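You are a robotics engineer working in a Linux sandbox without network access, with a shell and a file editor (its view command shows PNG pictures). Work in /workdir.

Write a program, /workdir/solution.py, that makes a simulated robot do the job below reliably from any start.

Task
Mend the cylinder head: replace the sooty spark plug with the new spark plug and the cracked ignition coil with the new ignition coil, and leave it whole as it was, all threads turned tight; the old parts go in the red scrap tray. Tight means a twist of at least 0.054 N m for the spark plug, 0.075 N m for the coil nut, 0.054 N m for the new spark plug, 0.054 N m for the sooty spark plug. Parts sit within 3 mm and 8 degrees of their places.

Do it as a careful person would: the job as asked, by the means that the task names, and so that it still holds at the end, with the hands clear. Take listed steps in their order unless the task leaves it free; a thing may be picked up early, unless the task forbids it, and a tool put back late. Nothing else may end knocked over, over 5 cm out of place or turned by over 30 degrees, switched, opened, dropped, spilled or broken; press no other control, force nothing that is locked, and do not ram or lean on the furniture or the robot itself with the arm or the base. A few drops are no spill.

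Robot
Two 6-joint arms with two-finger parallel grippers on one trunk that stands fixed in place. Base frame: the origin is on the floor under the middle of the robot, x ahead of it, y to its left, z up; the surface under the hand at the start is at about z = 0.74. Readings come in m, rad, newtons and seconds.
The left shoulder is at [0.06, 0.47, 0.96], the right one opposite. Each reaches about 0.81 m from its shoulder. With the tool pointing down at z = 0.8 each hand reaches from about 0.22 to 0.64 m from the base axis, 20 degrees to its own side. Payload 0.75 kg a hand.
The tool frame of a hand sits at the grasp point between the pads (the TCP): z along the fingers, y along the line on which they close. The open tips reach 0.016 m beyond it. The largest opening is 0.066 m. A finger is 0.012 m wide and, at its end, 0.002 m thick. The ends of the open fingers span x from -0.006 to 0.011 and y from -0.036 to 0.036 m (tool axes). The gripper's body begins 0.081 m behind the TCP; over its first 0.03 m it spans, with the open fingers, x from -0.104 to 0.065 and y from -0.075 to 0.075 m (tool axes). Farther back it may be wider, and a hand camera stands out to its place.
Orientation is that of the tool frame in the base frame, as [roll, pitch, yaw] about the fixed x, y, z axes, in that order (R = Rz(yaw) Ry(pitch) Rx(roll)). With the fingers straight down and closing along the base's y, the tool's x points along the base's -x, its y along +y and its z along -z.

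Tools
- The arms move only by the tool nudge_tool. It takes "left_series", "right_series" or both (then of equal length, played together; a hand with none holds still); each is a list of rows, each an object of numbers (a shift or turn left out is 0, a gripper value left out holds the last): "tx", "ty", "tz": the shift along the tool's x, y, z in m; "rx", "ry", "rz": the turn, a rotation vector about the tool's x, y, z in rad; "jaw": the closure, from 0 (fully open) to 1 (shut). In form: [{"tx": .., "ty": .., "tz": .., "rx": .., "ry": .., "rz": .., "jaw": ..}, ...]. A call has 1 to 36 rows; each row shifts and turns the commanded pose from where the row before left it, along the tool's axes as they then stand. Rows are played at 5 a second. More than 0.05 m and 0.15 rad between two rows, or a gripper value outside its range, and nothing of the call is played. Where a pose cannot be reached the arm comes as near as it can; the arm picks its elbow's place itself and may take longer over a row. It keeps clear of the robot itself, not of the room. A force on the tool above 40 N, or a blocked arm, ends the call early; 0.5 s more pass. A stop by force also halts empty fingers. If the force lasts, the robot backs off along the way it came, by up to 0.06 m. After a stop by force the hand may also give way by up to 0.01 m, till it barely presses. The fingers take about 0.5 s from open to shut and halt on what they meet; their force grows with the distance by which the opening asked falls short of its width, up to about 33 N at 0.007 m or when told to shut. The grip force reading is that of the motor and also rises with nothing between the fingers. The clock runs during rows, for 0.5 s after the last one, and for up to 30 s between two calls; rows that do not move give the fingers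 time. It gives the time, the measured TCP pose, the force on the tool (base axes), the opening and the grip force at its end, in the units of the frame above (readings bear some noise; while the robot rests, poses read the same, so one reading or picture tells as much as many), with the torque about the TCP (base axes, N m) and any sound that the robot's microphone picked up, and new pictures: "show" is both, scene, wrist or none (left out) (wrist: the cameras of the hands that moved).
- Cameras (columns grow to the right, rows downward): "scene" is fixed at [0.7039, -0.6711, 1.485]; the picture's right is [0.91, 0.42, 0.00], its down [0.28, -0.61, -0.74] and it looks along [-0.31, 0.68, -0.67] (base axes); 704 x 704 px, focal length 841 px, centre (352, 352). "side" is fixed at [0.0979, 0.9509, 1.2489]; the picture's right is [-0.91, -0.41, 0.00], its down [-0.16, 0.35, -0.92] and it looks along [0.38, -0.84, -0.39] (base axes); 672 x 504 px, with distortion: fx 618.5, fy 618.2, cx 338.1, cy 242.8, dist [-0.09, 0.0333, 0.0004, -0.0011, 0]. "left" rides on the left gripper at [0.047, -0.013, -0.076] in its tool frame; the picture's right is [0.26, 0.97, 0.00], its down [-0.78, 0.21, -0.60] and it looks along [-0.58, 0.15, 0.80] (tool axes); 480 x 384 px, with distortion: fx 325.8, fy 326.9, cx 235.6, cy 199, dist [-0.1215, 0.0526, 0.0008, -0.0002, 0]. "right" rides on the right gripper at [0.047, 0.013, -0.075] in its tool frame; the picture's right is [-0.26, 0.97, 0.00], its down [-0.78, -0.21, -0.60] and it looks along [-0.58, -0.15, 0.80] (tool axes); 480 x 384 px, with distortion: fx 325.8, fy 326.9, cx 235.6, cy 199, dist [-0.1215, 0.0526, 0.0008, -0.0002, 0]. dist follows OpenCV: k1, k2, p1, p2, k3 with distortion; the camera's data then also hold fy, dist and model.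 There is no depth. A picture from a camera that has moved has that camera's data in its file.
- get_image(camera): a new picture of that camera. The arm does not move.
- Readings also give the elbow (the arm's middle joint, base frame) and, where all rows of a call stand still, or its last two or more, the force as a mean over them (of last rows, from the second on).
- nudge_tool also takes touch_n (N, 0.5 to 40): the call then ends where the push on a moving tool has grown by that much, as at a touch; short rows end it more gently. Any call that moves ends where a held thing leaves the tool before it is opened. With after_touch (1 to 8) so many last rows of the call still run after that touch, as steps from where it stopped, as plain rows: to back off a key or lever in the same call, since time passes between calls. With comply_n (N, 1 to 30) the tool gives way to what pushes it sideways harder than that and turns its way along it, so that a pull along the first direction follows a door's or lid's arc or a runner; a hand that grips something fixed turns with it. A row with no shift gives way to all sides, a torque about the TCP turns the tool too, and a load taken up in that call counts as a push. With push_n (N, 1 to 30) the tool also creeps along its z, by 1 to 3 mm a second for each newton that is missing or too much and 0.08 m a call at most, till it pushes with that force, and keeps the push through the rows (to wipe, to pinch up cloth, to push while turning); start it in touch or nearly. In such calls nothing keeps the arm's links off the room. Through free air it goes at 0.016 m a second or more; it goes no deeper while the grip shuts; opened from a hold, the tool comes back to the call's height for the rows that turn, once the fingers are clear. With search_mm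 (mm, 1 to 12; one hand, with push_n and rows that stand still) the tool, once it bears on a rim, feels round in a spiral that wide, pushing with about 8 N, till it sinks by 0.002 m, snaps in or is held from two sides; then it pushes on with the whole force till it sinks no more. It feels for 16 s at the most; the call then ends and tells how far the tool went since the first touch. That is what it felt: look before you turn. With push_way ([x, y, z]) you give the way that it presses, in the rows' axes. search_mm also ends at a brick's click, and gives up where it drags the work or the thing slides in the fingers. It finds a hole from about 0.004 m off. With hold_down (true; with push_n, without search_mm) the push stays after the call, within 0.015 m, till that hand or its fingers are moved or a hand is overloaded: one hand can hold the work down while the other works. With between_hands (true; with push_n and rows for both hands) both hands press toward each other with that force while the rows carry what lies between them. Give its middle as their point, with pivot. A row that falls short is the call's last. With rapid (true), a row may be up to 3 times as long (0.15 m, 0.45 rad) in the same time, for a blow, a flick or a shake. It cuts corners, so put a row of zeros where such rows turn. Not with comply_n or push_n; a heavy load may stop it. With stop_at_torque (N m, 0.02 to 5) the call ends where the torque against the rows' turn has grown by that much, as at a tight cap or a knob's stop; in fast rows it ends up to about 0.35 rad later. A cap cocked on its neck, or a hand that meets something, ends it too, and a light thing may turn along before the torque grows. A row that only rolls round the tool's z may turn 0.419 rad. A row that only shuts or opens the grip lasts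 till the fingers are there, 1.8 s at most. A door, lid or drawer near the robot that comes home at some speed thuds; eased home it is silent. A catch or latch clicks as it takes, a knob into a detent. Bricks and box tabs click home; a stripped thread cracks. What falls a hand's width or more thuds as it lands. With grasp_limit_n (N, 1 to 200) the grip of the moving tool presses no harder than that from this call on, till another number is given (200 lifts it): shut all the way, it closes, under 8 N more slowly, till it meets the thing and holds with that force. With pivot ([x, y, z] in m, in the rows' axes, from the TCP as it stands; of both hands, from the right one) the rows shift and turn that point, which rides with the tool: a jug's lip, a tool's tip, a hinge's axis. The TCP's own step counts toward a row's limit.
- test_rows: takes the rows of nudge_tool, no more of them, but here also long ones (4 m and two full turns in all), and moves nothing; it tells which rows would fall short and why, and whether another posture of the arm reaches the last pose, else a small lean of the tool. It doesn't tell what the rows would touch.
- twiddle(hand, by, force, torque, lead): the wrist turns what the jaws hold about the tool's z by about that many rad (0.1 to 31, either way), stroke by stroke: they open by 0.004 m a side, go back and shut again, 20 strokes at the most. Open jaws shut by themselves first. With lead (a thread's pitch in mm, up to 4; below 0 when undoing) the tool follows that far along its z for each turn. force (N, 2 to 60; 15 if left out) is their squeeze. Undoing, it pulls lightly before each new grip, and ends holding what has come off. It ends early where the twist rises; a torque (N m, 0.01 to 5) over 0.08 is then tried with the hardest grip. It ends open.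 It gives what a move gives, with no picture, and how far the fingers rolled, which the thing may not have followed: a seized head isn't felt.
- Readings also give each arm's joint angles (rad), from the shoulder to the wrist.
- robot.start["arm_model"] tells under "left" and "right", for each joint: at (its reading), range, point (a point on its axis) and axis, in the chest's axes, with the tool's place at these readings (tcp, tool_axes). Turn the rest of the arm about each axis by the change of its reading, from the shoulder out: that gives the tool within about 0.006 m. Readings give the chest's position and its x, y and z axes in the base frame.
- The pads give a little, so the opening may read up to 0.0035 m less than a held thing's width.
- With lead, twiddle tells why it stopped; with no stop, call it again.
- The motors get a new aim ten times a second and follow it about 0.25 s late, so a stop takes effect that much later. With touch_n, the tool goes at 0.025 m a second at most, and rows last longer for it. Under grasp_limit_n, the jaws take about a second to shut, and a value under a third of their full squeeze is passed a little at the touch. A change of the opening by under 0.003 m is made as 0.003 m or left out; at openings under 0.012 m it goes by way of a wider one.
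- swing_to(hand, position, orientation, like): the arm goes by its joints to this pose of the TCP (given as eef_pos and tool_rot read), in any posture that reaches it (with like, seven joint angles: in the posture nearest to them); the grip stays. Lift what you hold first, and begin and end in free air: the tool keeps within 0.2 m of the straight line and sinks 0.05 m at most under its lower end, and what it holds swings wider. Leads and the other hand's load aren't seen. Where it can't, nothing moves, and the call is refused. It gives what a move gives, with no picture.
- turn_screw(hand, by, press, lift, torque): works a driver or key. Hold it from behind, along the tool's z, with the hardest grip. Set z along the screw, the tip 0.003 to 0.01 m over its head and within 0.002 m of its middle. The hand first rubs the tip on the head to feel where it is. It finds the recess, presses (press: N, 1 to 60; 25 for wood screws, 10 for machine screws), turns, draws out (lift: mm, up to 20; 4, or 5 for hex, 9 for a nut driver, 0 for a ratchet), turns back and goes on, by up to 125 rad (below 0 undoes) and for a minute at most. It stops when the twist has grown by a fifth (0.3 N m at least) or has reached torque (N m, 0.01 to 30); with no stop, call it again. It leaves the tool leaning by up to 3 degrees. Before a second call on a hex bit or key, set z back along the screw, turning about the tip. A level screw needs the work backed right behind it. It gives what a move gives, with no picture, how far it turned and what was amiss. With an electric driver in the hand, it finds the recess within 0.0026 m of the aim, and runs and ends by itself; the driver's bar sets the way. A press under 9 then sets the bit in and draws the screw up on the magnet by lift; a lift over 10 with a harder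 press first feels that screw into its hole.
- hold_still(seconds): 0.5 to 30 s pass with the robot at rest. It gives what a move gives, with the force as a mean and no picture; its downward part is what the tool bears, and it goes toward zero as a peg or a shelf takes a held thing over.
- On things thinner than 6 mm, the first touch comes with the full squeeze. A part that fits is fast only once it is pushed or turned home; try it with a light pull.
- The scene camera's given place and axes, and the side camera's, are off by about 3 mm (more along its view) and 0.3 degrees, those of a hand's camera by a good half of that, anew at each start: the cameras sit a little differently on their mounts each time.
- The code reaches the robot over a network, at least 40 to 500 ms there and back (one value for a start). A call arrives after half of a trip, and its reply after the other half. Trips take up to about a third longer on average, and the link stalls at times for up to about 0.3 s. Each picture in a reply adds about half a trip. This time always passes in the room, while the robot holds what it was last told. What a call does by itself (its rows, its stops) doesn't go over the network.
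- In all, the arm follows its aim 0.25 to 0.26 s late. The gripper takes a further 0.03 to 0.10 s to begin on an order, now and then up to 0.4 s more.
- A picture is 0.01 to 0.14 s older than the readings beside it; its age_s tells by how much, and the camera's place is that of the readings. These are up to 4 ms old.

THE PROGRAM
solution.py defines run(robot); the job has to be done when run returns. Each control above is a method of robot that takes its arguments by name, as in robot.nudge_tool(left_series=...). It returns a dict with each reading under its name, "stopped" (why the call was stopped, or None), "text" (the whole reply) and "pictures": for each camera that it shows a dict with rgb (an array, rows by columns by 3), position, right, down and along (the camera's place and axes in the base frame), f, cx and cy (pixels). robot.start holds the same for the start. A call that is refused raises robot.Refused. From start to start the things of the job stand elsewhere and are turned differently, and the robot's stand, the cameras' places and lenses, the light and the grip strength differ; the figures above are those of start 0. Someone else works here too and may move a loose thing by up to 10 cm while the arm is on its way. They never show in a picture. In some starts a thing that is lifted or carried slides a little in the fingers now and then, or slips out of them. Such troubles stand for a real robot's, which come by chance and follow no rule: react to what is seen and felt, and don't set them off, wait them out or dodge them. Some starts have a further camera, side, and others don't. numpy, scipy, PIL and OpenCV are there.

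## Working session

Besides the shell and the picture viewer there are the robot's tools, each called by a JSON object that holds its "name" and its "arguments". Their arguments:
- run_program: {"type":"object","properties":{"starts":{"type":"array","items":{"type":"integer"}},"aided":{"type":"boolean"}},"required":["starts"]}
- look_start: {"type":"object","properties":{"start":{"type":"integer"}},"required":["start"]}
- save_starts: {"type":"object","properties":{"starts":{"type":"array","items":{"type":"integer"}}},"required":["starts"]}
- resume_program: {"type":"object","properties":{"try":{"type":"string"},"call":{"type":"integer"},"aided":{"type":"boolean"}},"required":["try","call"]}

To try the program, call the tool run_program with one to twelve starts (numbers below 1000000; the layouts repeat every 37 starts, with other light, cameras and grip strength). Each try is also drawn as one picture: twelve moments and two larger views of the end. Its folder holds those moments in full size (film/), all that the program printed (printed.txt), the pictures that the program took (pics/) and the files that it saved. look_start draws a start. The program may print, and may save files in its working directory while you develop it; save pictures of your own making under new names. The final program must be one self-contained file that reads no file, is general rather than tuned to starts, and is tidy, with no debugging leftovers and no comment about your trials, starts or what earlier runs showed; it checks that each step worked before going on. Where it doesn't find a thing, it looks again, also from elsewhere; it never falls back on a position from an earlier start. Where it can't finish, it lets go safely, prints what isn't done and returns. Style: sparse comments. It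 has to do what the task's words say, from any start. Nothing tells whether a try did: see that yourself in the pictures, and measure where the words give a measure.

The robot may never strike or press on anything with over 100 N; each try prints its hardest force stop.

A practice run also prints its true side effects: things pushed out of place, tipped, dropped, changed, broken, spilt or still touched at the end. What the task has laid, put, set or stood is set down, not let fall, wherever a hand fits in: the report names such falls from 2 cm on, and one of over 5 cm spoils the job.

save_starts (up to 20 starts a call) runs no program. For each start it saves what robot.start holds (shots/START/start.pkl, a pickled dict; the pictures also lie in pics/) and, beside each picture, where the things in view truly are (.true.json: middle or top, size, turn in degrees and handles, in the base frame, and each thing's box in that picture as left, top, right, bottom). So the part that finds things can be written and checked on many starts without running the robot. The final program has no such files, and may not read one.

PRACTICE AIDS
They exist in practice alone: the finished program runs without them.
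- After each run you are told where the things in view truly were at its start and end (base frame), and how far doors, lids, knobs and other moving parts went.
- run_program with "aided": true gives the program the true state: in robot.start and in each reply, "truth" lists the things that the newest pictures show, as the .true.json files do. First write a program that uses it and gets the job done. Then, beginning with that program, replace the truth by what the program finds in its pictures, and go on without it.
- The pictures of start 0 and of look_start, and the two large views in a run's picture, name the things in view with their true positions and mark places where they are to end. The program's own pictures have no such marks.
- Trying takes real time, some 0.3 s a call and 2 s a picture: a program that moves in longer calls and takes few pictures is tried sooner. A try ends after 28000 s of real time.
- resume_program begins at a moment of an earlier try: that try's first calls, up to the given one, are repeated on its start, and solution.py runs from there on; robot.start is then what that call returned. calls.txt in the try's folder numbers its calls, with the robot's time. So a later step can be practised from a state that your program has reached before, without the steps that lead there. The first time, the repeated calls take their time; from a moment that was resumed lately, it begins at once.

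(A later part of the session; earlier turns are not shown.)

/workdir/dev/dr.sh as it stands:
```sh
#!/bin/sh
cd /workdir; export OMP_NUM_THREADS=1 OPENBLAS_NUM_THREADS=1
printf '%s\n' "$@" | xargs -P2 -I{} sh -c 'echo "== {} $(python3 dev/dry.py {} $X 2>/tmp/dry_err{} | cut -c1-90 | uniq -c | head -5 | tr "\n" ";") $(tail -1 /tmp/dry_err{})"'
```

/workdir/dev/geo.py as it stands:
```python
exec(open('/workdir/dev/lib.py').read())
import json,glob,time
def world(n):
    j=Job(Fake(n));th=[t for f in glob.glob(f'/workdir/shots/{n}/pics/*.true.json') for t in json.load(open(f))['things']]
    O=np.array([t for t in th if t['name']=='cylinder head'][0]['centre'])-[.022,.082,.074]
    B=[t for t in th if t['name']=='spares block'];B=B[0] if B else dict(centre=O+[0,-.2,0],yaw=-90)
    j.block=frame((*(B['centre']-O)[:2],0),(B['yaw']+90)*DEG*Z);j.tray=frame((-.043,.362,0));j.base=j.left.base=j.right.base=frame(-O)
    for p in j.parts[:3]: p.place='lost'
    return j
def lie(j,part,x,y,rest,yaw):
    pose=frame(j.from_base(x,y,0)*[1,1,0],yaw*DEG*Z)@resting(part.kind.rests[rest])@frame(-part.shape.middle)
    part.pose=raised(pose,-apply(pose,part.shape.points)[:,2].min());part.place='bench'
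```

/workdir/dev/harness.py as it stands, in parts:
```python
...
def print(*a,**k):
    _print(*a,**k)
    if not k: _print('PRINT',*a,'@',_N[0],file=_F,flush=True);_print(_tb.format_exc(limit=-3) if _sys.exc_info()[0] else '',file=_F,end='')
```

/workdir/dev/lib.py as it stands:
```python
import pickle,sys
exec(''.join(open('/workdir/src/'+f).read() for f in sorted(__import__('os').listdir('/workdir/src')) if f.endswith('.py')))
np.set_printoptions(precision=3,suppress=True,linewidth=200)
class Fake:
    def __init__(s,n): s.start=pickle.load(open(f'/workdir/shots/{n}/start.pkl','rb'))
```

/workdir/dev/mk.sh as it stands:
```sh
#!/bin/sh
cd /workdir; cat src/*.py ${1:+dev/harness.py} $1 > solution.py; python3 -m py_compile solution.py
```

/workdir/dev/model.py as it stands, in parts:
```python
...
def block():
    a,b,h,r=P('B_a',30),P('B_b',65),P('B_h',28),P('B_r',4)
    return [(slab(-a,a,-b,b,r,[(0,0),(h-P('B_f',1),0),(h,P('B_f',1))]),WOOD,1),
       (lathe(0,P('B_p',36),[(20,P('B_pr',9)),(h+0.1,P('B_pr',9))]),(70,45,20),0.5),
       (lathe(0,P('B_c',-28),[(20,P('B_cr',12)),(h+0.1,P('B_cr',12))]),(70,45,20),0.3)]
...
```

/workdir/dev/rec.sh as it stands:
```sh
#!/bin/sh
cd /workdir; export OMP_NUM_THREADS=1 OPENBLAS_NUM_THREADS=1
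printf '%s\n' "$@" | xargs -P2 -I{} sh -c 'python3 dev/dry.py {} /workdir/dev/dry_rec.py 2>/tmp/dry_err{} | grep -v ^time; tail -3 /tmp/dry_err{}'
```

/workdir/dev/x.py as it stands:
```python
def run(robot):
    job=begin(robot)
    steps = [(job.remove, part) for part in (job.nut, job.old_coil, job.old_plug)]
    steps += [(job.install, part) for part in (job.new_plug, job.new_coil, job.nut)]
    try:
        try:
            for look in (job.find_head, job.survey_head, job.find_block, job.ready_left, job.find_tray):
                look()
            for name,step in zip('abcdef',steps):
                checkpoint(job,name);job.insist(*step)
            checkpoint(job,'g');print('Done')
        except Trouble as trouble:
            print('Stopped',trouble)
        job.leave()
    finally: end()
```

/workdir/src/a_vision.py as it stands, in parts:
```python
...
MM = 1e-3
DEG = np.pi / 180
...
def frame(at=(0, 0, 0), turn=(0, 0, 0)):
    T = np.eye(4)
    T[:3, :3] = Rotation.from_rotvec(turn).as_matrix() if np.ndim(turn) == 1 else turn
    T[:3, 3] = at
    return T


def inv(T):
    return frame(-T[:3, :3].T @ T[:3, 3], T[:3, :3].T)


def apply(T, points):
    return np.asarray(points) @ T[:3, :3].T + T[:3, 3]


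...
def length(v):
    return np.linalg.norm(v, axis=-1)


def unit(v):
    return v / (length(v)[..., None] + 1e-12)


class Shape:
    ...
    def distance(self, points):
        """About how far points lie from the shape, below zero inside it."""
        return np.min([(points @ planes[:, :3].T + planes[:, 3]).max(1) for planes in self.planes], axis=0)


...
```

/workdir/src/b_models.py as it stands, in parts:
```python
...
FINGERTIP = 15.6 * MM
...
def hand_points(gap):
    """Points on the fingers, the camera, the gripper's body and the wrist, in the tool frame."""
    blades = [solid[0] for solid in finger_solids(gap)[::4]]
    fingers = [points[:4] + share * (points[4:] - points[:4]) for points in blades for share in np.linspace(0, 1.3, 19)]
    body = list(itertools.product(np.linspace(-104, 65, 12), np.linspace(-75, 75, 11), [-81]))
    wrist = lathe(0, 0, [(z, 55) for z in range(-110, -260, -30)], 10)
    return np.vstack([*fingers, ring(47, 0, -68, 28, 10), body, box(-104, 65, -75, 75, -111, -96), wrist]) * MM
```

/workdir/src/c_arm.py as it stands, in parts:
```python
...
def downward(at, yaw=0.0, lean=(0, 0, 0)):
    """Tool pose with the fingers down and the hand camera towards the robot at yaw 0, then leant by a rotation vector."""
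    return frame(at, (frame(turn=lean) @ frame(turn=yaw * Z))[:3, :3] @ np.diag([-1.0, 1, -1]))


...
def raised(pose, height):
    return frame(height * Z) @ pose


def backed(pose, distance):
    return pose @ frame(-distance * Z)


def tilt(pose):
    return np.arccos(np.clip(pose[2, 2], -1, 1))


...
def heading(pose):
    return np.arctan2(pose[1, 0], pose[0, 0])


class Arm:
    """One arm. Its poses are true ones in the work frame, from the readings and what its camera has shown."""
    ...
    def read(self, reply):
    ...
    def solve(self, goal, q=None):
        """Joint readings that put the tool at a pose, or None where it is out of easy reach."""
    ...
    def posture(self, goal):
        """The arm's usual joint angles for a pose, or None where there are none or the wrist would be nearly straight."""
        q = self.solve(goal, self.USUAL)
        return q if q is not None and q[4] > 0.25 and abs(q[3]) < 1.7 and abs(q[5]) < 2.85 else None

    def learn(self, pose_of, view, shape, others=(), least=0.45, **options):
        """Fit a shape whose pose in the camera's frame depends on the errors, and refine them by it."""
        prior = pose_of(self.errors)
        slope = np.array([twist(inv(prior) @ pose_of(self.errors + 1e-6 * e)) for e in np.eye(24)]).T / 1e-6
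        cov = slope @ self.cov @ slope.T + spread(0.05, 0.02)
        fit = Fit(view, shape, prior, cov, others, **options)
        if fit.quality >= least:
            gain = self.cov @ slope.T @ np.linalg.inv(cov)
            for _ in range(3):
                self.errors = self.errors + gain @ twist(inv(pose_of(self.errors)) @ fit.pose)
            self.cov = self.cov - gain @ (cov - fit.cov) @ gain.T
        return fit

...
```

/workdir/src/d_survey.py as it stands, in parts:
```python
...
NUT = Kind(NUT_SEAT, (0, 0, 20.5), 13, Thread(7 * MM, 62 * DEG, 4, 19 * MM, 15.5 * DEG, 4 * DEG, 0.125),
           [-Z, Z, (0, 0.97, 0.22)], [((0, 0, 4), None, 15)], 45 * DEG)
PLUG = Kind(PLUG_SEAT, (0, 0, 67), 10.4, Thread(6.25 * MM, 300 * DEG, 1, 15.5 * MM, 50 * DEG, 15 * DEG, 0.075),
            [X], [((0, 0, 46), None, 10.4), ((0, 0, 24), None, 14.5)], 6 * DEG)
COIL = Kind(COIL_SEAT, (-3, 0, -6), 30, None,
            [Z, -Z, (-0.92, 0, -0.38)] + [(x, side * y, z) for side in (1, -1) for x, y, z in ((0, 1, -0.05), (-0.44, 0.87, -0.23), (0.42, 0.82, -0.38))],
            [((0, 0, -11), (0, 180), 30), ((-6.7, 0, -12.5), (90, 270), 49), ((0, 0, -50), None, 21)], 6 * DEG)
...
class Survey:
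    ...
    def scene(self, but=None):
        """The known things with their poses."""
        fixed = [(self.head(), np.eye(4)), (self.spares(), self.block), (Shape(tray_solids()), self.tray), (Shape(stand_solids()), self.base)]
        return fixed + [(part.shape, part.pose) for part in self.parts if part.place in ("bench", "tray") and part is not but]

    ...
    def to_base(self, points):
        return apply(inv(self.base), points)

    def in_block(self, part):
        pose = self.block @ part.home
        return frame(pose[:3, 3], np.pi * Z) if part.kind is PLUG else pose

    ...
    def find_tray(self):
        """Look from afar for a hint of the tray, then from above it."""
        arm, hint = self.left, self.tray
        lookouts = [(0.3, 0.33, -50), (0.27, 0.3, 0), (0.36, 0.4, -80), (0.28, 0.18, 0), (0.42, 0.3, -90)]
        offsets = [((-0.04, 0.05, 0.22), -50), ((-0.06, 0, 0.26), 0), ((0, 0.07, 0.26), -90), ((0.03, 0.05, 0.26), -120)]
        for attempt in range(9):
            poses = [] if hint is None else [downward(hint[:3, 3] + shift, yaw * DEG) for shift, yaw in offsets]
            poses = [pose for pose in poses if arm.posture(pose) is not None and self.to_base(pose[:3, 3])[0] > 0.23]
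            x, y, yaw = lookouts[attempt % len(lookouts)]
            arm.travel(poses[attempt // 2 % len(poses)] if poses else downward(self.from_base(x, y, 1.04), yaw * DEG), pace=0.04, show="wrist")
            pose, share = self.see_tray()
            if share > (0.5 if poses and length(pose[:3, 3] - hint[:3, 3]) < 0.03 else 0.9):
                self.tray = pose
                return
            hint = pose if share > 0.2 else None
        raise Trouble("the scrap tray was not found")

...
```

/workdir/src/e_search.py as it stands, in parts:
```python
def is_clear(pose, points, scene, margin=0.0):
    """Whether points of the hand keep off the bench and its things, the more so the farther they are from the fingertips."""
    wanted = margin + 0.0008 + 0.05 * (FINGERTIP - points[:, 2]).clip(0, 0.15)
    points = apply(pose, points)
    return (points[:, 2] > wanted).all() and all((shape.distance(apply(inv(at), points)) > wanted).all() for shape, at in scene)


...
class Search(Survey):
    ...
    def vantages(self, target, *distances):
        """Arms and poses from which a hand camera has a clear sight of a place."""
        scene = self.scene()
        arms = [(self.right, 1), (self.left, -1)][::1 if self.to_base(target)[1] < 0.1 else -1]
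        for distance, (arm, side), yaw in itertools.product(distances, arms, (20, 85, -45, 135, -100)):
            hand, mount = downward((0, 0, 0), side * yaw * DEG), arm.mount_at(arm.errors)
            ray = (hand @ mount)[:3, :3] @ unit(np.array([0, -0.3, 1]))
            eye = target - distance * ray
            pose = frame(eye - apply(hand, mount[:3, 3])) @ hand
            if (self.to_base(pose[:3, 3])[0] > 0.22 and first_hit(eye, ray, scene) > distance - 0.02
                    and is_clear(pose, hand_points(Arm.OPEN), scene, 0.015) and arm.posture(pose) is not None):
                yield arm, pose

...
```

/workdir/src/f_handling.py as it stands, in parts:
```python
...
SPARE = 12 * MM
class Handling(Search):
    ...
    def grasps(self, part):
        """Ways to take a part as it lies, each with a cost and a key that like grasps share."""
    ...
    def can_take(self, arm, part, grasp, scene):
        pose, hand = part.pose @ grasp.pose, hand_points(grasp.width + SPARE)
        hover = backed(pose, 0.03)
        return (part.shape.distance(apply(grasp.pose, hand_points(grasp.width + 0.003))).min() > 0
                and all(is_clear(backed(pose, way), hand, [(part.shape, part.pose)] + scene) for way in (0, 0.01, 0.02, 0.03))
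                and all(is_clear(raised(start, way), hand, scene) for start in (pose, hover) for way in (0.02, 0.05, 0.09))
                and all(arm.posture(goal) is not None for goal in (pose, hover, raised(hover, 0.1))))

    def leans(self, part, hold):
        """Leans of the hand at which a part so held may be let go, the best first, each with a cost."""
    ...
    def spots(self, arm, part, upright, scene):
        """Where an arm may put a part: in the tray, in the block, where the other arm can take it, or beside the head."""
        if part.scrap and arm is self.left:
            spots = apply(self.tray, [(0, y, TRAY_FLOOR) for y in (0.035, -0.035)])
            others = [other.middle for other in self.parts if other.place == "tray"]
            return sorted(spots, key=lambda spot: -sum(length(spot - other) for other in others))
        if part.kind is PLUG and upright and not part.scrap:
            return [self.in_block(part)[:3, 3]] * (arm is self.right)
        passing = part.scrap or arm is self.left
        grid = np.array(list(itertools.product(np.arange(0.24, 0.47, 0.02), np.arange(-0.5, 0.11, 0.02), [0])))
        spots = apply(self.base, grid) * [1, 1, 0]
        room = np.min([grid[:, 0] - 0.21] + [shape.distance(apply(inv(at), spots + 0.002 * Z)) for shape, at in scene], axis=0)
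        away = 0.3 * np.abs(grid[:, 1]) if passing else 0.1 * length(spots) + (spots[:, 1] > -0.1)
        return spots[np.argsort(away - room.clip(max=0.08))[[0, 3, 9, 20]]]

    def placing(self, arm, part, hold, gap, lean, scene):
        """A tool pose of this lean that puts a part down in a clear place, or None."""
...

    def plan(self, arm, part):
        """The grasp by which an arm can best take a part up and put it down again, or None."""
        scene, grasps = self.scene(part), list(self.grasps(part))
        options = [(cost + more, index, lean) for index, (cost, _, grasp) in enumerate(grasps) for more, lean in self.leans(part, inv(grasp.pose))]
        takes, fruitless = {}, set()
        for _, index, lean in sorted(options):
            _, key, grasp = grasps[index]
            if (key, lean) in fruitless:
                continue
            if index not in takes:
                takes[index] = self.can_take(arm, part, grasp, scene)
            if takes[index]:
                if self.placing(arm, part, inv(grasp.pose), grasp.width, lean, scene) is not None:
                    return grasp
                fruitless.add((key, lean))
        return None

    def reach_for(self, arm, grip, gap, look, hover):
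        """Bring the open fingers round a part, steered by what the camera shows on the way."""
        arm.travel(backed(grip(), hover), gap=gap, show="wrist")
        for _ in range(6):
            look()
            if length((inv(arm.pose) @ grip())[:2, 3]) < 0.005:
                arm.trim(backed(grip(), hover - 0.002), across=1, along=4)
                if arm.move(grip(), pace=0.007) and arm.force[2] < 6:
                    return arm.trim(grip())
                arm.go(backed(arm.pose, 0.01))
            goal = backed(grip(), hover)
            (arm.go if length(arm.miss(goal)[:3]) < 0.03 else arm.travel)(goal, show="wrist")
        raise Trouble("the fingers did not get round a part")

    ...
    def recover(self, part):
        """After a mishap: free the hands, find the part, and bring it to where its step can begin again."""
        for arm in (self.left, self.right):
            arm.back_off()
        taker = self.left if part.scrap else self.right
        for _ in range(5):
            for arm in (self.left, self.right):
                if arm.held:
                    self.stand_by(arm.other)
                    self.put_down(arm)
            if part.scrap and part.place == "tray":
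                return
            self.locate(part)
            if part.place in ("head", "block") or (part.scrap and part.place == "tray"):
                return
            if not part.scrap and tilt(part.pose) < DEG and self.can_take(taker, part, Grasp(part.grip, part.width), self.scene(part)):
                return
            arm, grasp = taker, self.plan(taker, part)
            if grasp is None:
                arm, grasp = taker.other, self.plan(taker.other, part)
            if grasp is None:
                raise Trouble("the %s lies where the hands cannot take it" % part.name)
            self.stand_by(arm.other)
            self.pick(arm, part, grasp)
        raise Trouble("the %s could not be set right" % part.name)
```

```bash
cd /workdir && cat >> dev/geo.py <<'E'
def settle(part,pose,floor=0):
    if tilt(pose)<(50 if part.kind is NUT else 8)*DEG: down=-Z
    else:
        d=-pose[2,:3]
        if part.kind is PLUG: down=unit(d*[1,1,0])
        else: down=max((unit(np.array(r,float)) for r in part.kind.rests),key=lambda r:r@d)
    w=pose[:3,:3]@down;ax=np.cross(w,-Z);turn=frame(turn=unit(ax)*np.arccos(np.clip(-w[2],-1,1)))@frame(turn=pose[:3,:3])
    P=frame(apply(pose,part.shape.middle))@turn@frame(-part.shape.middle)
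    return raised(P,floor-apply(P,part.shape.points)[:,2].min())
def why(j,a,part,g,sc):
    pose, hand = part.pose @ g.pose, hand_points(g.width + SPARE);hover=backed(pose,.03)
    def p(G):
        q=a.solve(G,Arm.USUAL);return 'none' if q is None else 'q4' if q[4]<=.25 else 'q3' if abs(q[3])>=1.7 else 'q5' if abs(q[5])>=2.85 else ''
    if part.shape.distance(apply(g.pose, hand_points(g.width + 0.003))).min() <= 0: return 'self'
    if not is_clear(pose,hand,[]): return 'floor'
    if not is_clear(pose,hand,[(part.shape,part.pose)]): return 'part'
    if not all(is_clear(backed(pose, way), hand, [(part.shape, part.pose)] + sc) for way in (0, 0.01, 0.02, 0.03)): return 'scene'
    for n,G in (('p',pose),('h',hover),('r',raised(hover,.1))):
        if p(G): return n+':'+p(G)
    return 'OK' if j.can_take(a,part,g,sc) else 'rise'
E
cat > dev/t4.py <<'E'
exec(open('/workdir/dev/geo.py').read())
for n,k,x,y,rest in((5,4,.28,-.33,4),(18,3,.5,-.27,0),(10,0,.47,-.46,1)):
    j=world(n);a=j.right;part=j.parts[k]
    for p in j.parts[:k]: p.place='lost'
    lie(j,part,x,y,rest,30);print('==',n,part.name,'block',j.to_base(j.block[:3,3]))
    for it in range(2):
        sc=j.scene(part);g=j.plan(a,part);hold=inv(g.pose)
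        for c,lean in j.leans(part,hold):
            P=j.placing(a,part,hold,g.width,lean,sc)
            if P is not None: break
        part.pose=settle(part,P@hold);print('placed',j.to_base(part.middle),round(tilt(part.pose)/DEG),'lean',round(lean/DEG),'y',P[:3,1])
    out=collections.Counter()
    for c,key,g in j.grasps(part):
        L=[l for cc,l in j.leans(part,inv(g.pose)) if cc<(3 if k else 4.3)]
        if L and abs((part.pose@g.pose)[2,1])<.1:
            w=why(j,a,part,g,sc)
            out[key,w,*([(round(l/DEG),j.placing(a,part,inv(g.pose),g.width,l,sc) is not None) for l in L[:3]] if w=='OK' else ())]+=1
    print(*sorted(out),sep='\n')
E
python3 dev/t4.py
```

```text
== 5 new ignition coil block [ 0.419 -0.264  0.74 ]
placed [ 0.3   -0.32   0.773] 0 lean 60 y [0.848 0.53  0.   ]
placed [ 0.3   -0.32   0.773] 0 lean 0 y [-0.53   0.848  0.   ]
((0, -50), 'p:none')
((0, -50), 'scene')
((0, -40), 'p:none')
((0, -40), 'scene')
((0, -30), 'p:none')
((0, -30), 'p:q4')
((0, -20), 'p:none')
((0, -20), 'p:q4')
((0, -10), 'OK', (-10, True))
((0, -10), 'p:none')
((0, 0), 'OK', (0, True))
((0, 0), 'p:none')
((0, 10), 'OK', (10, True))
((0, 10), 'p:none')
((0, 20), 'OK', (20, True))
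((0, 20), 'p:none')
((0, 30), 'OK', (30, True))
((0, 30), 'scene')
((0, 40), 'scene')
((0, 50), 'scene')
((1, -50), 'OK', (-50, True))
((1, -50), 'scene')
((1, -40), 'OK', (-40, True))
((1, -40), 'scene')
((1, -30), 'OK', (-30, True))
((1, -20), 'OK', (-20, True))
((1, -10), 'OK', (-10, True))
((1, 0), 'OK', (0, True))
((1, 10), 'OK', (10, True))
((1, 20), 'OK', (20, True))
((1, 30), 'OK', (30, True))
((1, 30), 'scene')
((1, 40), 'OK', (40, True))
((1, 40), 'scene')
((1, 50), 'OK', (50, True))
((1, 50), 'scene')
((2, -50), 'self')
((2, -40), 'self')
((2, -30), 'self')
((2, -20), 'self')
((2, -10), 'self')
((2, 0), 'OK', (0, True))
((2, 0), 'p:none')
((2, 0), 'part')
((2, 0), 'self')
((2, 10), 'self')
((2, 20), 'self')
((2, 30), 'self')
((2, 40), 'self')
== 18 new spark plug block [ 0.329 -0.172  0.74 ]
placed [ 0.46  -0.26   0.748] 90 lean 0 y [0.885 0.465 0.   ]
placed [ 0.46  -0.26   0.748] 90 lean 0 y [0.885 0.465 0.   ]
((0, -70), 'scene')
((0, -60), 'scene')
((0, -50), 'scene')
((0, 40), 'floor')
((0, 50), 'scene')
((0, 60), 'scene')
((0, 70), 'scene')
((1, -70), 'scene')
((1, -60), 'scene')
((1, -50), 'scene')
((1, 40), 'floor')
((1, 50), 'scene')
((1, 60), 'scene')
((1, 70), 'OK', (70, False))
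== 10 coil nut block [ 0.379 -0.372  0.74 ]
placed [ 0.46  -0.46   0.745] 180 lean -50 y [-1.    -0.025  0.   ]
placed [ 0.46  -0.46   0.747] 103 lean -50 y [-1.    -0.025  0.   ]
((0, -150), 'OK', (-50, True), (-60, False), (-40, True))
((0, -140), 'OK', (-40, True), (-50, True), (-30, True))
((0, -130), 'OK', (-30, True), (-40, True), (-20, True))
((0, -120), 'OK', (-20, True), (-30, True), (-10, True))
((0, -110), 'OK', (-70, False), (-10, True), (-20, True))
((0, -100), 'OK', (-60, False), (-70, False), (0, True))
((0, -90), 'scene')
((0, -80), 'scene')
((0, -70), 'scene')
((0, -60), 'floor')
((0, 60), 'scene')
((0, 70), 'scene')
((0, 80), 'OK', (60, False), (50, False), (70, False))
((0, 90), 'OK', (60, False), (50, False), (70, False))
((0, 100), 'OK', (60, False), (70, False), (0, True))
((0, 110), 'OK', (70, False), (10, True), (20, True))
((0, 120), 'OK', (20, True), (30, True), (10, True))
((0, 130), 'OK', (30, True), (40, True), (20, True))
((0, 140), 'OK', (40, True), (50, False), (30, True))
```

```bash
cd /workdir && python3 - <<'E'
s=open('src/c_arm.py').read()
s=s.replace('''    def learn(self''','''    def reaches(self, *goals):
        """Whether the arm can take these poses, and come to the last of them from the height at which it travels."""
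        return all(self.posture(goal) is not None for goal in (*goals, raised(goals[-1], max(0.25 - goals[-1][2, 3], 0))))

    def learn(self''',1)
open('src/c_arm.py','w').write(s)
s=open('src/e_search.py').read()
s=s.replace("and arm.posture(pose) is not None):","and arm.reaches(pose)):")
open('src/e_search.py','w').write(s)
s=open('src/d_survey.py').read()
s=s.replace("if arm.posture(pose) is not None and self.to_base","if arm.reaches(pose) and self.to_base")
open('src/d_survey.py','w').write(s)
s=open('src/f_handling.py').read()
s=s.replace("and all(arm.posture(goal) is not None for goal in (pose, hover, raised(hover, 0.1))))","and arm.reaches(pose, hover))")
old=s[s.index("        passing = part.scrap or"):s.index("    def plan")]
new='''        grid = np.array(list(itertools.product(np.arange(0.24, 0.47, 0.02), np.arange(-0.6, 0.11, 0.02), [0])))
        spots = apply(self.base, grid) * [1, 1, 0]
        room = np.min([3 * (grid[:, 0] - 0.22)] + [shape.distance(apply(inv(at), spots + 0.002 * Z)) for shape, at in scene], axis=0)
        cramped = length(grid[:, :2] - self.right.pivots[0, :2]) < 0.3
        if part.scrap or arm is self.left:
            cost = 0.3 * np.abs(grid[:, 1]) - room.clip(max=0.08)
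        else:
            cost = 0.1 * length(spots) + (spots[:, 1] > -0.1) + cramped - room.clip(max=0.08 if upright else 0.18)
        return spots[np.argsort(cost)[[0, 3, 9, 20, 35, 55]]]

    def placing(self, arm, part, hold, gap, lean, scene):
        """A tool pose of this lean that puts a part down in a clear place, from where it can be taken on, or None."""
        tool = downward((0, 0, 0)) @ frame(turn=lean * Y)
        upright = tilt(tool @ hold) < part.kind.steady
        if tilt(tool @ hold) < 6 * DEG:
            tool = frame(turn=np.cross((tool @ hold)[:3, 2], Z)) @ tool
        hand, points = hand_points(gap + 0.016), apply(tool @ hold, part.shape.points)
        tool = frame(-np.r_[(points.min(0) + points.max(0))[:2] / 2, points[:, 2].min()]) @ tool
        if part.scrap or arm is self.left:
            later = []
        elif upright:
            later = [tool @ hold @ part.grip] * (part.kind is COIL)
        else:
            later = [downward(0.03 * Z) @ frame(turn=side * 45 * DEG * Y) for side in (1, -1)]
        lifts = [lift for lift in (0, 0.002, 0.004) if is_clear(raised(tool, lift), hand, [])]
        yaws = sorted(range(-150, 151, 30), key=lambda yaw: abs(abs(yaw) - 90 * (len(later) == 2)))
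        for spot, yaw in itertools.product(self.spots(arm, part, upright, scene), yaws) if lifts else ():
            outward = self.to_base(spot) - arm.pivots[0]
            place = frame(spot + (lifts[0] + 0.0002) * Z, (np.arctan2(outward[1], outward[0]) + yaw * DEG) * Z)
            goals = [place @ pose for pose in (*later, backed(tool, 0.03), raised(tool, 0.04), tool)]
            if all(is_clear(goal, hand, scene) for goal in goals) and arm.reaches(*goals):
                return place @ tool
        return None

'''
s=s.replace(old,new)
s=s.replace("        for _ in range(5):\n            for arm in (self.left, self.right):\n                if arm.held:","        for _ in range(6):\n            for arm in (self.left, self.right):\n                if arm.held:")
open('src/f_handling.py','w').write(s)
E
sh dev/mk.sh dev/x.py; time timeout 580 sh dev/rec.sh 10 5 23 18 1 2 3 4 | sed 's/ recover//; s/s where the hands cannot take it/ stuck/'
```

```text
10 coil nut [0.47, -0.46] gap83 t180 R t180 R t180 R t180 R t180 R t180 R FAIL  coil nut could not be set right cpu15 sim204
10 cracked i [0.3, -0.3] gap3 t77 FAIL  stuck cpu3 sim15
10 sooty spa [0.3, -0.11] gap10 t90 FAIL  stuck cpu4 sim13
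10 new spark [0.28, -0.23] gap13 t90 FAIL  stuck cpu4 sim17
10 new ignit [0.28, -0.48] gap46 t68 R t0 R ok cpu4 sim60
5 coil nut [0.23, -0.3] gap99 t0 R t0 R ok cpu4 sim59
5 cracked i [0.28, -0.13] gap7 t68 FAIL  stuck cpu4 sim17
5 sooty spa [0.27, 0.09] gap15 t90 FAIL  stuck cpu4 sim20
5 new spark [0.35, -0.28] gap30 t90 R t90 R t90 R t90 R t90 R t90 R FAIL park plug could not be set right cpu20 sim190
5 new ignit [0.28, -0.33] gap90 t77 R t77 R t0 R ok cpu5 sim105
23 coil nut [0.5, -0.21] gap7 t180 R t103 R t0 R ok cpu5 sim102
23 cracked i [0.37, 0.01] gap3 t87 L ok cpu3 sim51
23 sooty spa [0.41, -0.31] gap41 t90 R t90 L ok cpu13 sim76
23 new spark [0.39, -0.3] gap46 t90 R t90 R block R ok cpu5 sim87
23 new ignit [0.57, -0.43] gap174 t77 R t0 R ok cpu3 sim56
18 coil nut [0.52, -0.19] gap35 t0 R t0 R ok cpu4 sim66
18 cracked i [0.52, -0.27] gap89 t0 R t0 L ok cpu12 sim80
18 sooty spa [0.51, -0.22] gap58 t90 R t90 L ok cpu10 sim82
18 new spark [0.5, -0.27] gap89 t90 R t90 R t90 R t90 R t90 R t90 R FAIL park plug could not be set right cpu22 sim203
18 new ignit [0.49, -0.35] gap130 t87 R t0 R ok cpu4 sim60
1 coil nut [0.3, -0.29] gap63 t103 R t103 R t0 R ok cpu7 sim93
1 cracked i [0.27, -0.21] gap8 t87 R t87 L ok cpu8 sim93
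1 sooty spa [0.29, -0.1] gap12 t90 FAIL  stuck cpu4 sim18
1 new spark [0.29, -0.38] gap35 t90 R t90 R block R ok cpu6 sim103
1 new ignit [0.36, -0.28] gap28 t77 R t0 R ok cpu4 sim62
3 coil nut [0.29, -0.3] gap10 t103 FAIL  stuck cpu2 sim18
3 cracked i [0.29, -0.08] gap28 t68 L ok cpu3 sim48
3 sooty spa [0.31, 0.07] gap20 t90 L ok cpu2 sim51
3 new spark [0.34, -0.39] gap65 t90 R block R ok cpu2 sim57
3 new ignit [0.45, -0.26] gap52 t68 R t0 R ok cpu3 sim60
4 coil nut [0.47, -0.21] gap52 t103 R t0 R ok cpu3 sim57
4 cracked i [0.26, 0.13] gap4 t87 L ok cpu2 sim46
4 sooty spa [0.46, -0.2] gap22 t90 R t90 FAIL  stuck cpu10 sim64
4 new spark [0.25, -0.21] gap52 t90 R t90 R block R ok cpu6 sim108
4 new ignit [0.27, -0.2] gap40 t68 R t0 R ok cpu2 sim63
2 coil nut [0.33, -0.28] gap9 t180 R t180 R t180 R t180 R t180 R t180 R FAIL  coil nut could not be set right cpu14 sim197
2 cracked i [0.3, -0.08] gap14 t68 R t68 L ok cpu5 sim81
2 sooty spa [0.43, -0.23] gap58 t90 R t90 L ok cpu10 sim77
2 new spark [0.49, -0.35] gap149 t90 R t90 R t90 R t90 R t90 R t90 R FAIL park plug could not be set right cpu18 sim182
2 new ignit [0.47, -0.19] gap4 t68 R t0 R ok cpu2 sim60
real	2m32.287s
user	4m50.914s
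sys	0m2.850s
```

```bash
cd /workdir && sed -i 's/((5,4,.28,-.33,4),(18,3,.5,-.27,0),(10,0,.47,-.46,1))/((5,3,.35,-.28,0),(18,3,.5,-.27,0),(2,0,.33,-.28,1))/' dev/t4.py && python3 dev/t4.py | grep -v "'self'"
```

```text
== 5 new spark plug block [ 0.419 -0.264  0.74 ]
placed [ 0.38  -0.52   0.748] 90 lean 0 y [ 0.988 -0.154  0.   ]
placed [ 0.38  -0.52   0.748] 90 lean 0 y [ 0.988 -0.154  0.   ]
((0, -70), 'OK', (-70, False))
((0, -60), 'OK', (-60, False))
((0, -50), 'OK', (-50, False))
((0, 40), 'floor')
((0, 50), 'OK', (50, False))
((0, 60), 'OK', (60, False))
((0, 70), 'OK', (70, False))
((1, -70), 'OK', (-70, False))
((1, -60), 'OK', (-60, False))
((1, -50), 'OK', (-50, False))
((1, 40), 'floor')
((1, 50), 'OK', (50, False))
((1, 60), 'OK', (60, False))
((1, 70), 'OK', (70, False))
== 18 new spark plug block [ 0.329 -0.172  0.74 ]
placed [ 0.46  -0.38   0.748] 90 lean 0 y [0.976 0.219 0.   ]
placed [ 0.46  -0.38   0.748] 90 lean 0 y [0.976 0.219 0.   ]
((0, -70), 'OK', (-70, False))
((0, -60), 'OK', (-60, False))
((0, -50), 'scene')
((0, 40), 'floor')
((0, 50), 'OK', (50, False))
((0, 60), 'OK', (60, False))
((0, 70), 'OK', (70, False))
((1, -70), 'OK', (-70, False))
((1, -60), 'OK', (-60, False))
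((1, -50), 'OK', (-50, False))
((1, 40), 'floor')
((1, 50), 'OK', (50, False))
((1, 60), 'OK', (60, False))
((1, 70), 'OK', (70, False))
== 2 coil nut block [ 0.292 -0.205  0.74 ]
placed [ 0.46  -0.4    0.747] 103 lean -50 y [0.985 0.172 0.   ]
placed [ 0.46  -0.259  0.745] 0 lean -50 y [-0.999  0.04   0.   ]
((0, -20), 'OK', (-20, True), (-10, True), (-30, True))
((0, -20), 'p:none')
((0, -20), 'p:q5')
((0, -20), 'scene')
((0, -10), 'OK', (-10, True), (0, True), (-20, True))
((0, -10), 'p:none')
((0, -10), 'p:q5')
((0, 0), 'OK', (0, True), (-10, True), (10, True))
((0, 0), 'p:none')
((0, 0), 'p:q5')
((0, 0), 'scene')
((0, 10), 'OK', (10, True), (0, True), (20, True))
((0, 10), 'p:none')
((0, 10), 'scene')
((0, 20), 'OK', (20, True), (10, True), (30, True))
((0, 20), 'p:none')
((0, 20), 'scene')
```

```bash
cd /workdir && cat > dev/t5.py <<'E'
exec(open('/workdir/dev/geo.py').read())
for n in range(37):
    j=world(n);a=j.right;part=j.new_plug;part.place='lost';sc=j.scene();hand=hand_points(.0104+.012);res=[]
    for h in(46,58):
      for lean in(-50,50):
        c=[0,0]
        for yaw in range(0,360,15):
            P=j.in_block(part)@downward((0,0,h*MM),yaw*DEG)@frame(turn=lean*DEG*Y)@frame((-.003,0,.002-FINGERTIP))
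            G=[backed(P,.03),raised(P,.04),P]
            if all(is_clear(g,hand,sc) for g in G):
                c[0]+=a.reaches(*G);c[1]+=1
        res.append('%d/%d'%tuple(c))
    print(n,j.to_base(j.block[:3,3])[:2],round(heading(j.block)/DEG),*res,end=' | ' if n%2==0 else '\n')
E
python3 dev/t5.py
```

```text
0 [ 0.423 -0.286] 8 2/6 2/6 9/17 5/11 | 1 [ 0.417 -0.344] -34 2/7 2/7 7/17 3/10
2 [ 0.292 -0.205] 9 0/1 0/1 4/6 1/2 | 3 [ 0.34  -0.233] -12 7/8 3/3 11/16 5/6
4 [ 0.378 -0.309] 10 2/7 0/3 10/18 2/6 | 5 [ 0.419 -0.264] 7 0/1 0/1 6/12 3/8
6 [ 0.433 -0.387] 0 1/8 1/8 8/16 4/11 | 7 [ 0.454 -0.325] -33 1/7 1/8 7/17 2/10
8 [ 0.418 -0.183] -27 3/6 3/6 7/14 5/10 | 9 [ 0.321 -0.242] 7 1/1 1/1 8/10 5/5
10 [ 0.379 -0.372] -24 2/2 2/2 7/13 5/10 | 11 [ 0.42  -0.375] 35 0/6 0/7 8/16 3/11
12 [ 0.45  -0.352] -15 0/9 0/9 7/18 3/12 | 13 [ 0.435 -0.365] 28 1/9 1/9 10/20 3/12
14 [ 0.493 -0.254] 34 0/5 0/6 6/15 4/11 | 15 [ 0.354 -0.339] 29 0/3 0/0 9/16 3/3
16 [ 0.394 -0.275] -9 1/2 1/2 7/12 5/9 | 17 [ 0.37  -0.362] 20 3/9 1/2 11/20 4/6
18 [ 0.329 -0.172] 32 1/1 1/1 4/7 3/3 | 19 [ 0.322 -0.351] -24 2/5 3/4 12/19 6/7
20 [ 0.394 -0.272] 13 0/4 0/4 7/12 3/7 | 21 [ 0.43  -0.281] -5 0/4 0/4 6/13 2/7
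22 [ 0.342 -0.368] 21 0/1 0/0 7/10 5/5 | 23 [ 0.326 -0.206] -8 3/4 1/2 8/13 3/5
24 [ 0.437 -0.274] 28 2/7 2/7 8/15 4/10 | 25 [ 0.382 -0.346] 33 1/8 0/2 11/18 3/6
26 [ 0.351 -0.28 ] -12 5/7 2/2 8/14 3/4 | 27 [ 0.472 -0.298] -38 1/7 1/7 6/16 4/11
28 [ 0.426 -0.292] 24 3/7 3/7 9/15 4/9 | 29 [ 0.443 -0.344] 40 1/7 1/7 8/18 3/10
30 [ 0.451 -0.28 ] -23 1/6 1/6 6/15 4/11 | 31 [ 0.441 -0.308] -13 1/7 1/7 6/15 4/10
32 [ 0.463 -0.36 ] -11 0/6 0/7 6/16 3/12 | 33 [ 0.379 -0.224] -27 5/5 5/5 9/14 7/10
34 [ 0.446 -0.302] -35 3/6 3/6 7/15 4/9 | 35 [ 0.472 -0.454] 7 0/7 0/7 6/17 2/12
36 [ 0.344 -0.241] -14 7/8 3/3 11/16 5/6 | 
```

```bash
cd /workdir && sed -i 's/\[((0, 0, 46), None, 10.4), ((0, 0, 24), None, 14.5)\]/[((0, 0, 57), None, 10), ((0, 0, 24), None, 14.5)]/' src/d_survey.py && sh dev/mk.sh dev/x.py && N=1 sh dev/rec.sh 2; grep "plan\|accept\|in hand" /tmp/dry/2/trace.txt | head -14 | cut -c1-200
```

```text
2 coil nut [0.33, -0.28] gap9 t180 R t180 R t180 R t180 R t180 R t180 R FAIL  coil nut could not be set right recover cpu14 sim197
    accept coil nut bench [ -99.4 -195.5    5.2] t180 h147
    plan right coil nut 1.1s (array([-8.5,  0. , -4.7]), array([-23.9,  15.8, -49.6]), 0.015)
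    in hand [ 5.  -0.   8.3] [-28.6  -0. ] by [ 0. -0.  0.  0.  0. -0.] seen
    accept coil nut bench [  27.  -313.2   10.1] t100 h100
    accept coil nut bench [  27.  -313.2    5.2] t180 h100
    plan right coil nut 1.0s (array([-8.5,  0. , -4.7]), array([ -4.9,  28.2, -49.6]), 0.015)
    in hand [ 5.  -0.   8.3] [-28.6  -0. ] by [ 0. -0.  0.  0.  0.  0.] seen
    accept coil nut bench [  27.  -313.2   10.1] t100 h100
    accept coil nut bench [  27.  -313.2    5.2] t180 h100
    plan right coil nut 1.0s (array([-8.5,  0. , -4.7]), array([ -4.9,  28.2, -49.6]), 0.015)
    in hand [ 5.  -0.   8.3] [-28.6  -0. ] by [ 0. -0.  0. -0.  0.  0.] seen
    accept coil nut bench [  27.  -313.2   10.1] t100 h100
    accept coil nut bench [  27.  -313.2    5.2] t180 h100
    plan right coil nut 1.0s (array([-8.5,  0. , -4.7]), array([ -4.9,  28.2, -49.6]), 0.015)
```

```bash
cd /workdir && python3 - <<'E'
s=open('src/f_handling.py').read()
old=s[s.index("        if part.scrap or arm is self.left:\n            later = []"):s.index("    def plan")]
new='''        lifts = [lift for lift in (0, 0.002, 0.004) if is_clear(raised(tool, lift), hand, [])]
        taker, choices = self.next_grips(arm, part, tool, hold)
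        yaws = sorted(range(-165, 180, 15), key=lambda yaw: abs(abs(yaw) - 90 * (len(choices[0]) == 2)))

        def free(arm, goals):
            return not goals or all(is_clear(goal, hand, scene) for goal in goals) and arm.reaches(*goals)

        for spot, yaw in itertools.product(self.spots(arm, part, upright, scene), yaws) if lifts else ():
            outward = self.to_base(spot) - arm.pivots[0]
            place = frame(spot + (lifts[0] + 0.0002) * Z, (np.arctan2(outward[1], outward[0]) + yaw * DEG) * Z)
            if (free(arm, [place @ pose for pose in (tool, backed(tool, 0.03), raised(tool, 0.04))])
                    and any(free(taker, [place @ pose for pose in poses]) for poses in choices)):
                return place @ tool
        return None

    def next_grips(self, arm, part, tool, hold):
        """The arm that goes on with a part put down by a tool pose, and sets of poses of which it must be free to take one."""
        level = downward(tool[:3, 3] * [1, 1, 0] + 0.018 * Z)
        if part.scrap != (arm is self.left):
            return arm.other, [[level], [level @ frame(turn=np.pi * Z)]]
        if not part.scrap and tilt(tool @ hold) > part.kind.steady:
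            return arm, [[raised(level, 0.012) @ frame(turn=side * 45 * DEG * Y) for side in (1, -1)]]
        return arm, [[tool @ hold @ part.grip] if part is self.new_coil else []]

'''
s=s.replace(old,new)
s=s.replace("if part.scrap or arm is self.left:\n            cost","if part.scrap or arm is self.left:\n            cost")
open('src/f_handling.py','w').write(s)
for f in('dev/dry_rec.py','dev/geo.py'):
    s=open(f).read()
    s=s.replace("        if part.kind is PLUG: down=unit(d*[1,1,0])\n","        if part.kind is PLUG: down=unit(d*[1,1,0])\n        elif part.kind is NUT: down=unit(unit(d*[1,1,0])+.22*Z) if tilt(pose)<135*DEG else Z\n")
    open(f,'w').write(s)
E
sh dev/mk.sh dev/x.py; time timeout 580 sh dev/rec.sh 10 5 18 2 4 7 8 9 11 12 13 14 15 16 | sed 's/ recover//; s/s where the hands cannot take it/ stuck/' > /tmp/o; grep -c " ok " /tmp/o; grep -v " ok " /tmp/o;  grep "cpu[2-9][0-9]" /tmp/o
```

```text
Still running in the background as job /tmp/bash_jobs.1000/ad2d15ed7244 (pid 6585).
```

```bash
cat /tmp/bash_jobs.1000/ad2d15ed7244/stdout; wc -l /tmp/o
```

```text
31
10 cracked i [0.3, -0.3] gap3 t77 FAIL  stuck cpu3 sim15
10 sooty spa [0.3, -0.11] gap10 t90 FAIL  stuck cpu4 sim13
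10 new spark [0.28, -0.23] gap13 t90 FAIL  stuck cpu4 sim17
5 cracked i [0.28, -0.13] gap7 t68 FAIL  stuck cpu4 sim17
5 sooty spa [0.27, 0.09] gap15 t90 FAIL  stuck cpu4 sim20
4 sooty spa [0.46, -0.2] gap22 t90 FAIL  stuck cpu91 sim15
7 coil nut [0.29, -0.13] gap4 t0 FAIL  stuck cpu4 sim18
7 cracked i [0.29, -0.21] gap9 t68 FAIL  stuck cpu41 sim16
7 sooty spa [0.27, -0.26] gap42 t90 FAIL  stuck cpu125 sim16
11 cracked i [0.25, -0.01] gap24 t77 FAIL  stuck cpu3 sim17
11 sooty spa [0.27, -0.12] gap28 t90 FAIL  stuck cpu4 sim17
8 coil nut [0.3, 0.01] gap22 t180 FAIL  stuck cpu7 sim21
8 cracked i [0.31, -0.19] gap34 t68 FAIL  stuck cpu105 sim16
8 sooty spa [0.28, -0.15] gap35 t90 R t90 FAIL  stuck cpu35 sim68
4 sooty spa [0.46, -0.2] gap22 t90 FAIL  stuck cpu91 sim15
7 cracked i [0.29, -0.21] gap9 t68 FAIL  stuck cpu41 sim16
8 sooty spa [0.28, -0.15] gap35 t90 R t90 FAIL  stuck cpu35 sim68
45 /tmp/o
```

```bash
cd /workdir && sh dev/mk.sh dev/x.py && sh dev/dr.sh 26 27 28 29
```

```text
== 27       1 Done;      1 time 500.3999999999881; 
== 26       1 Done;      1 time 496.19999999998834; 
== 28       1 Done;      1 time 496.9999999999883; 
== 29       1 Done;      1 time 496.7999999999883; 
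```

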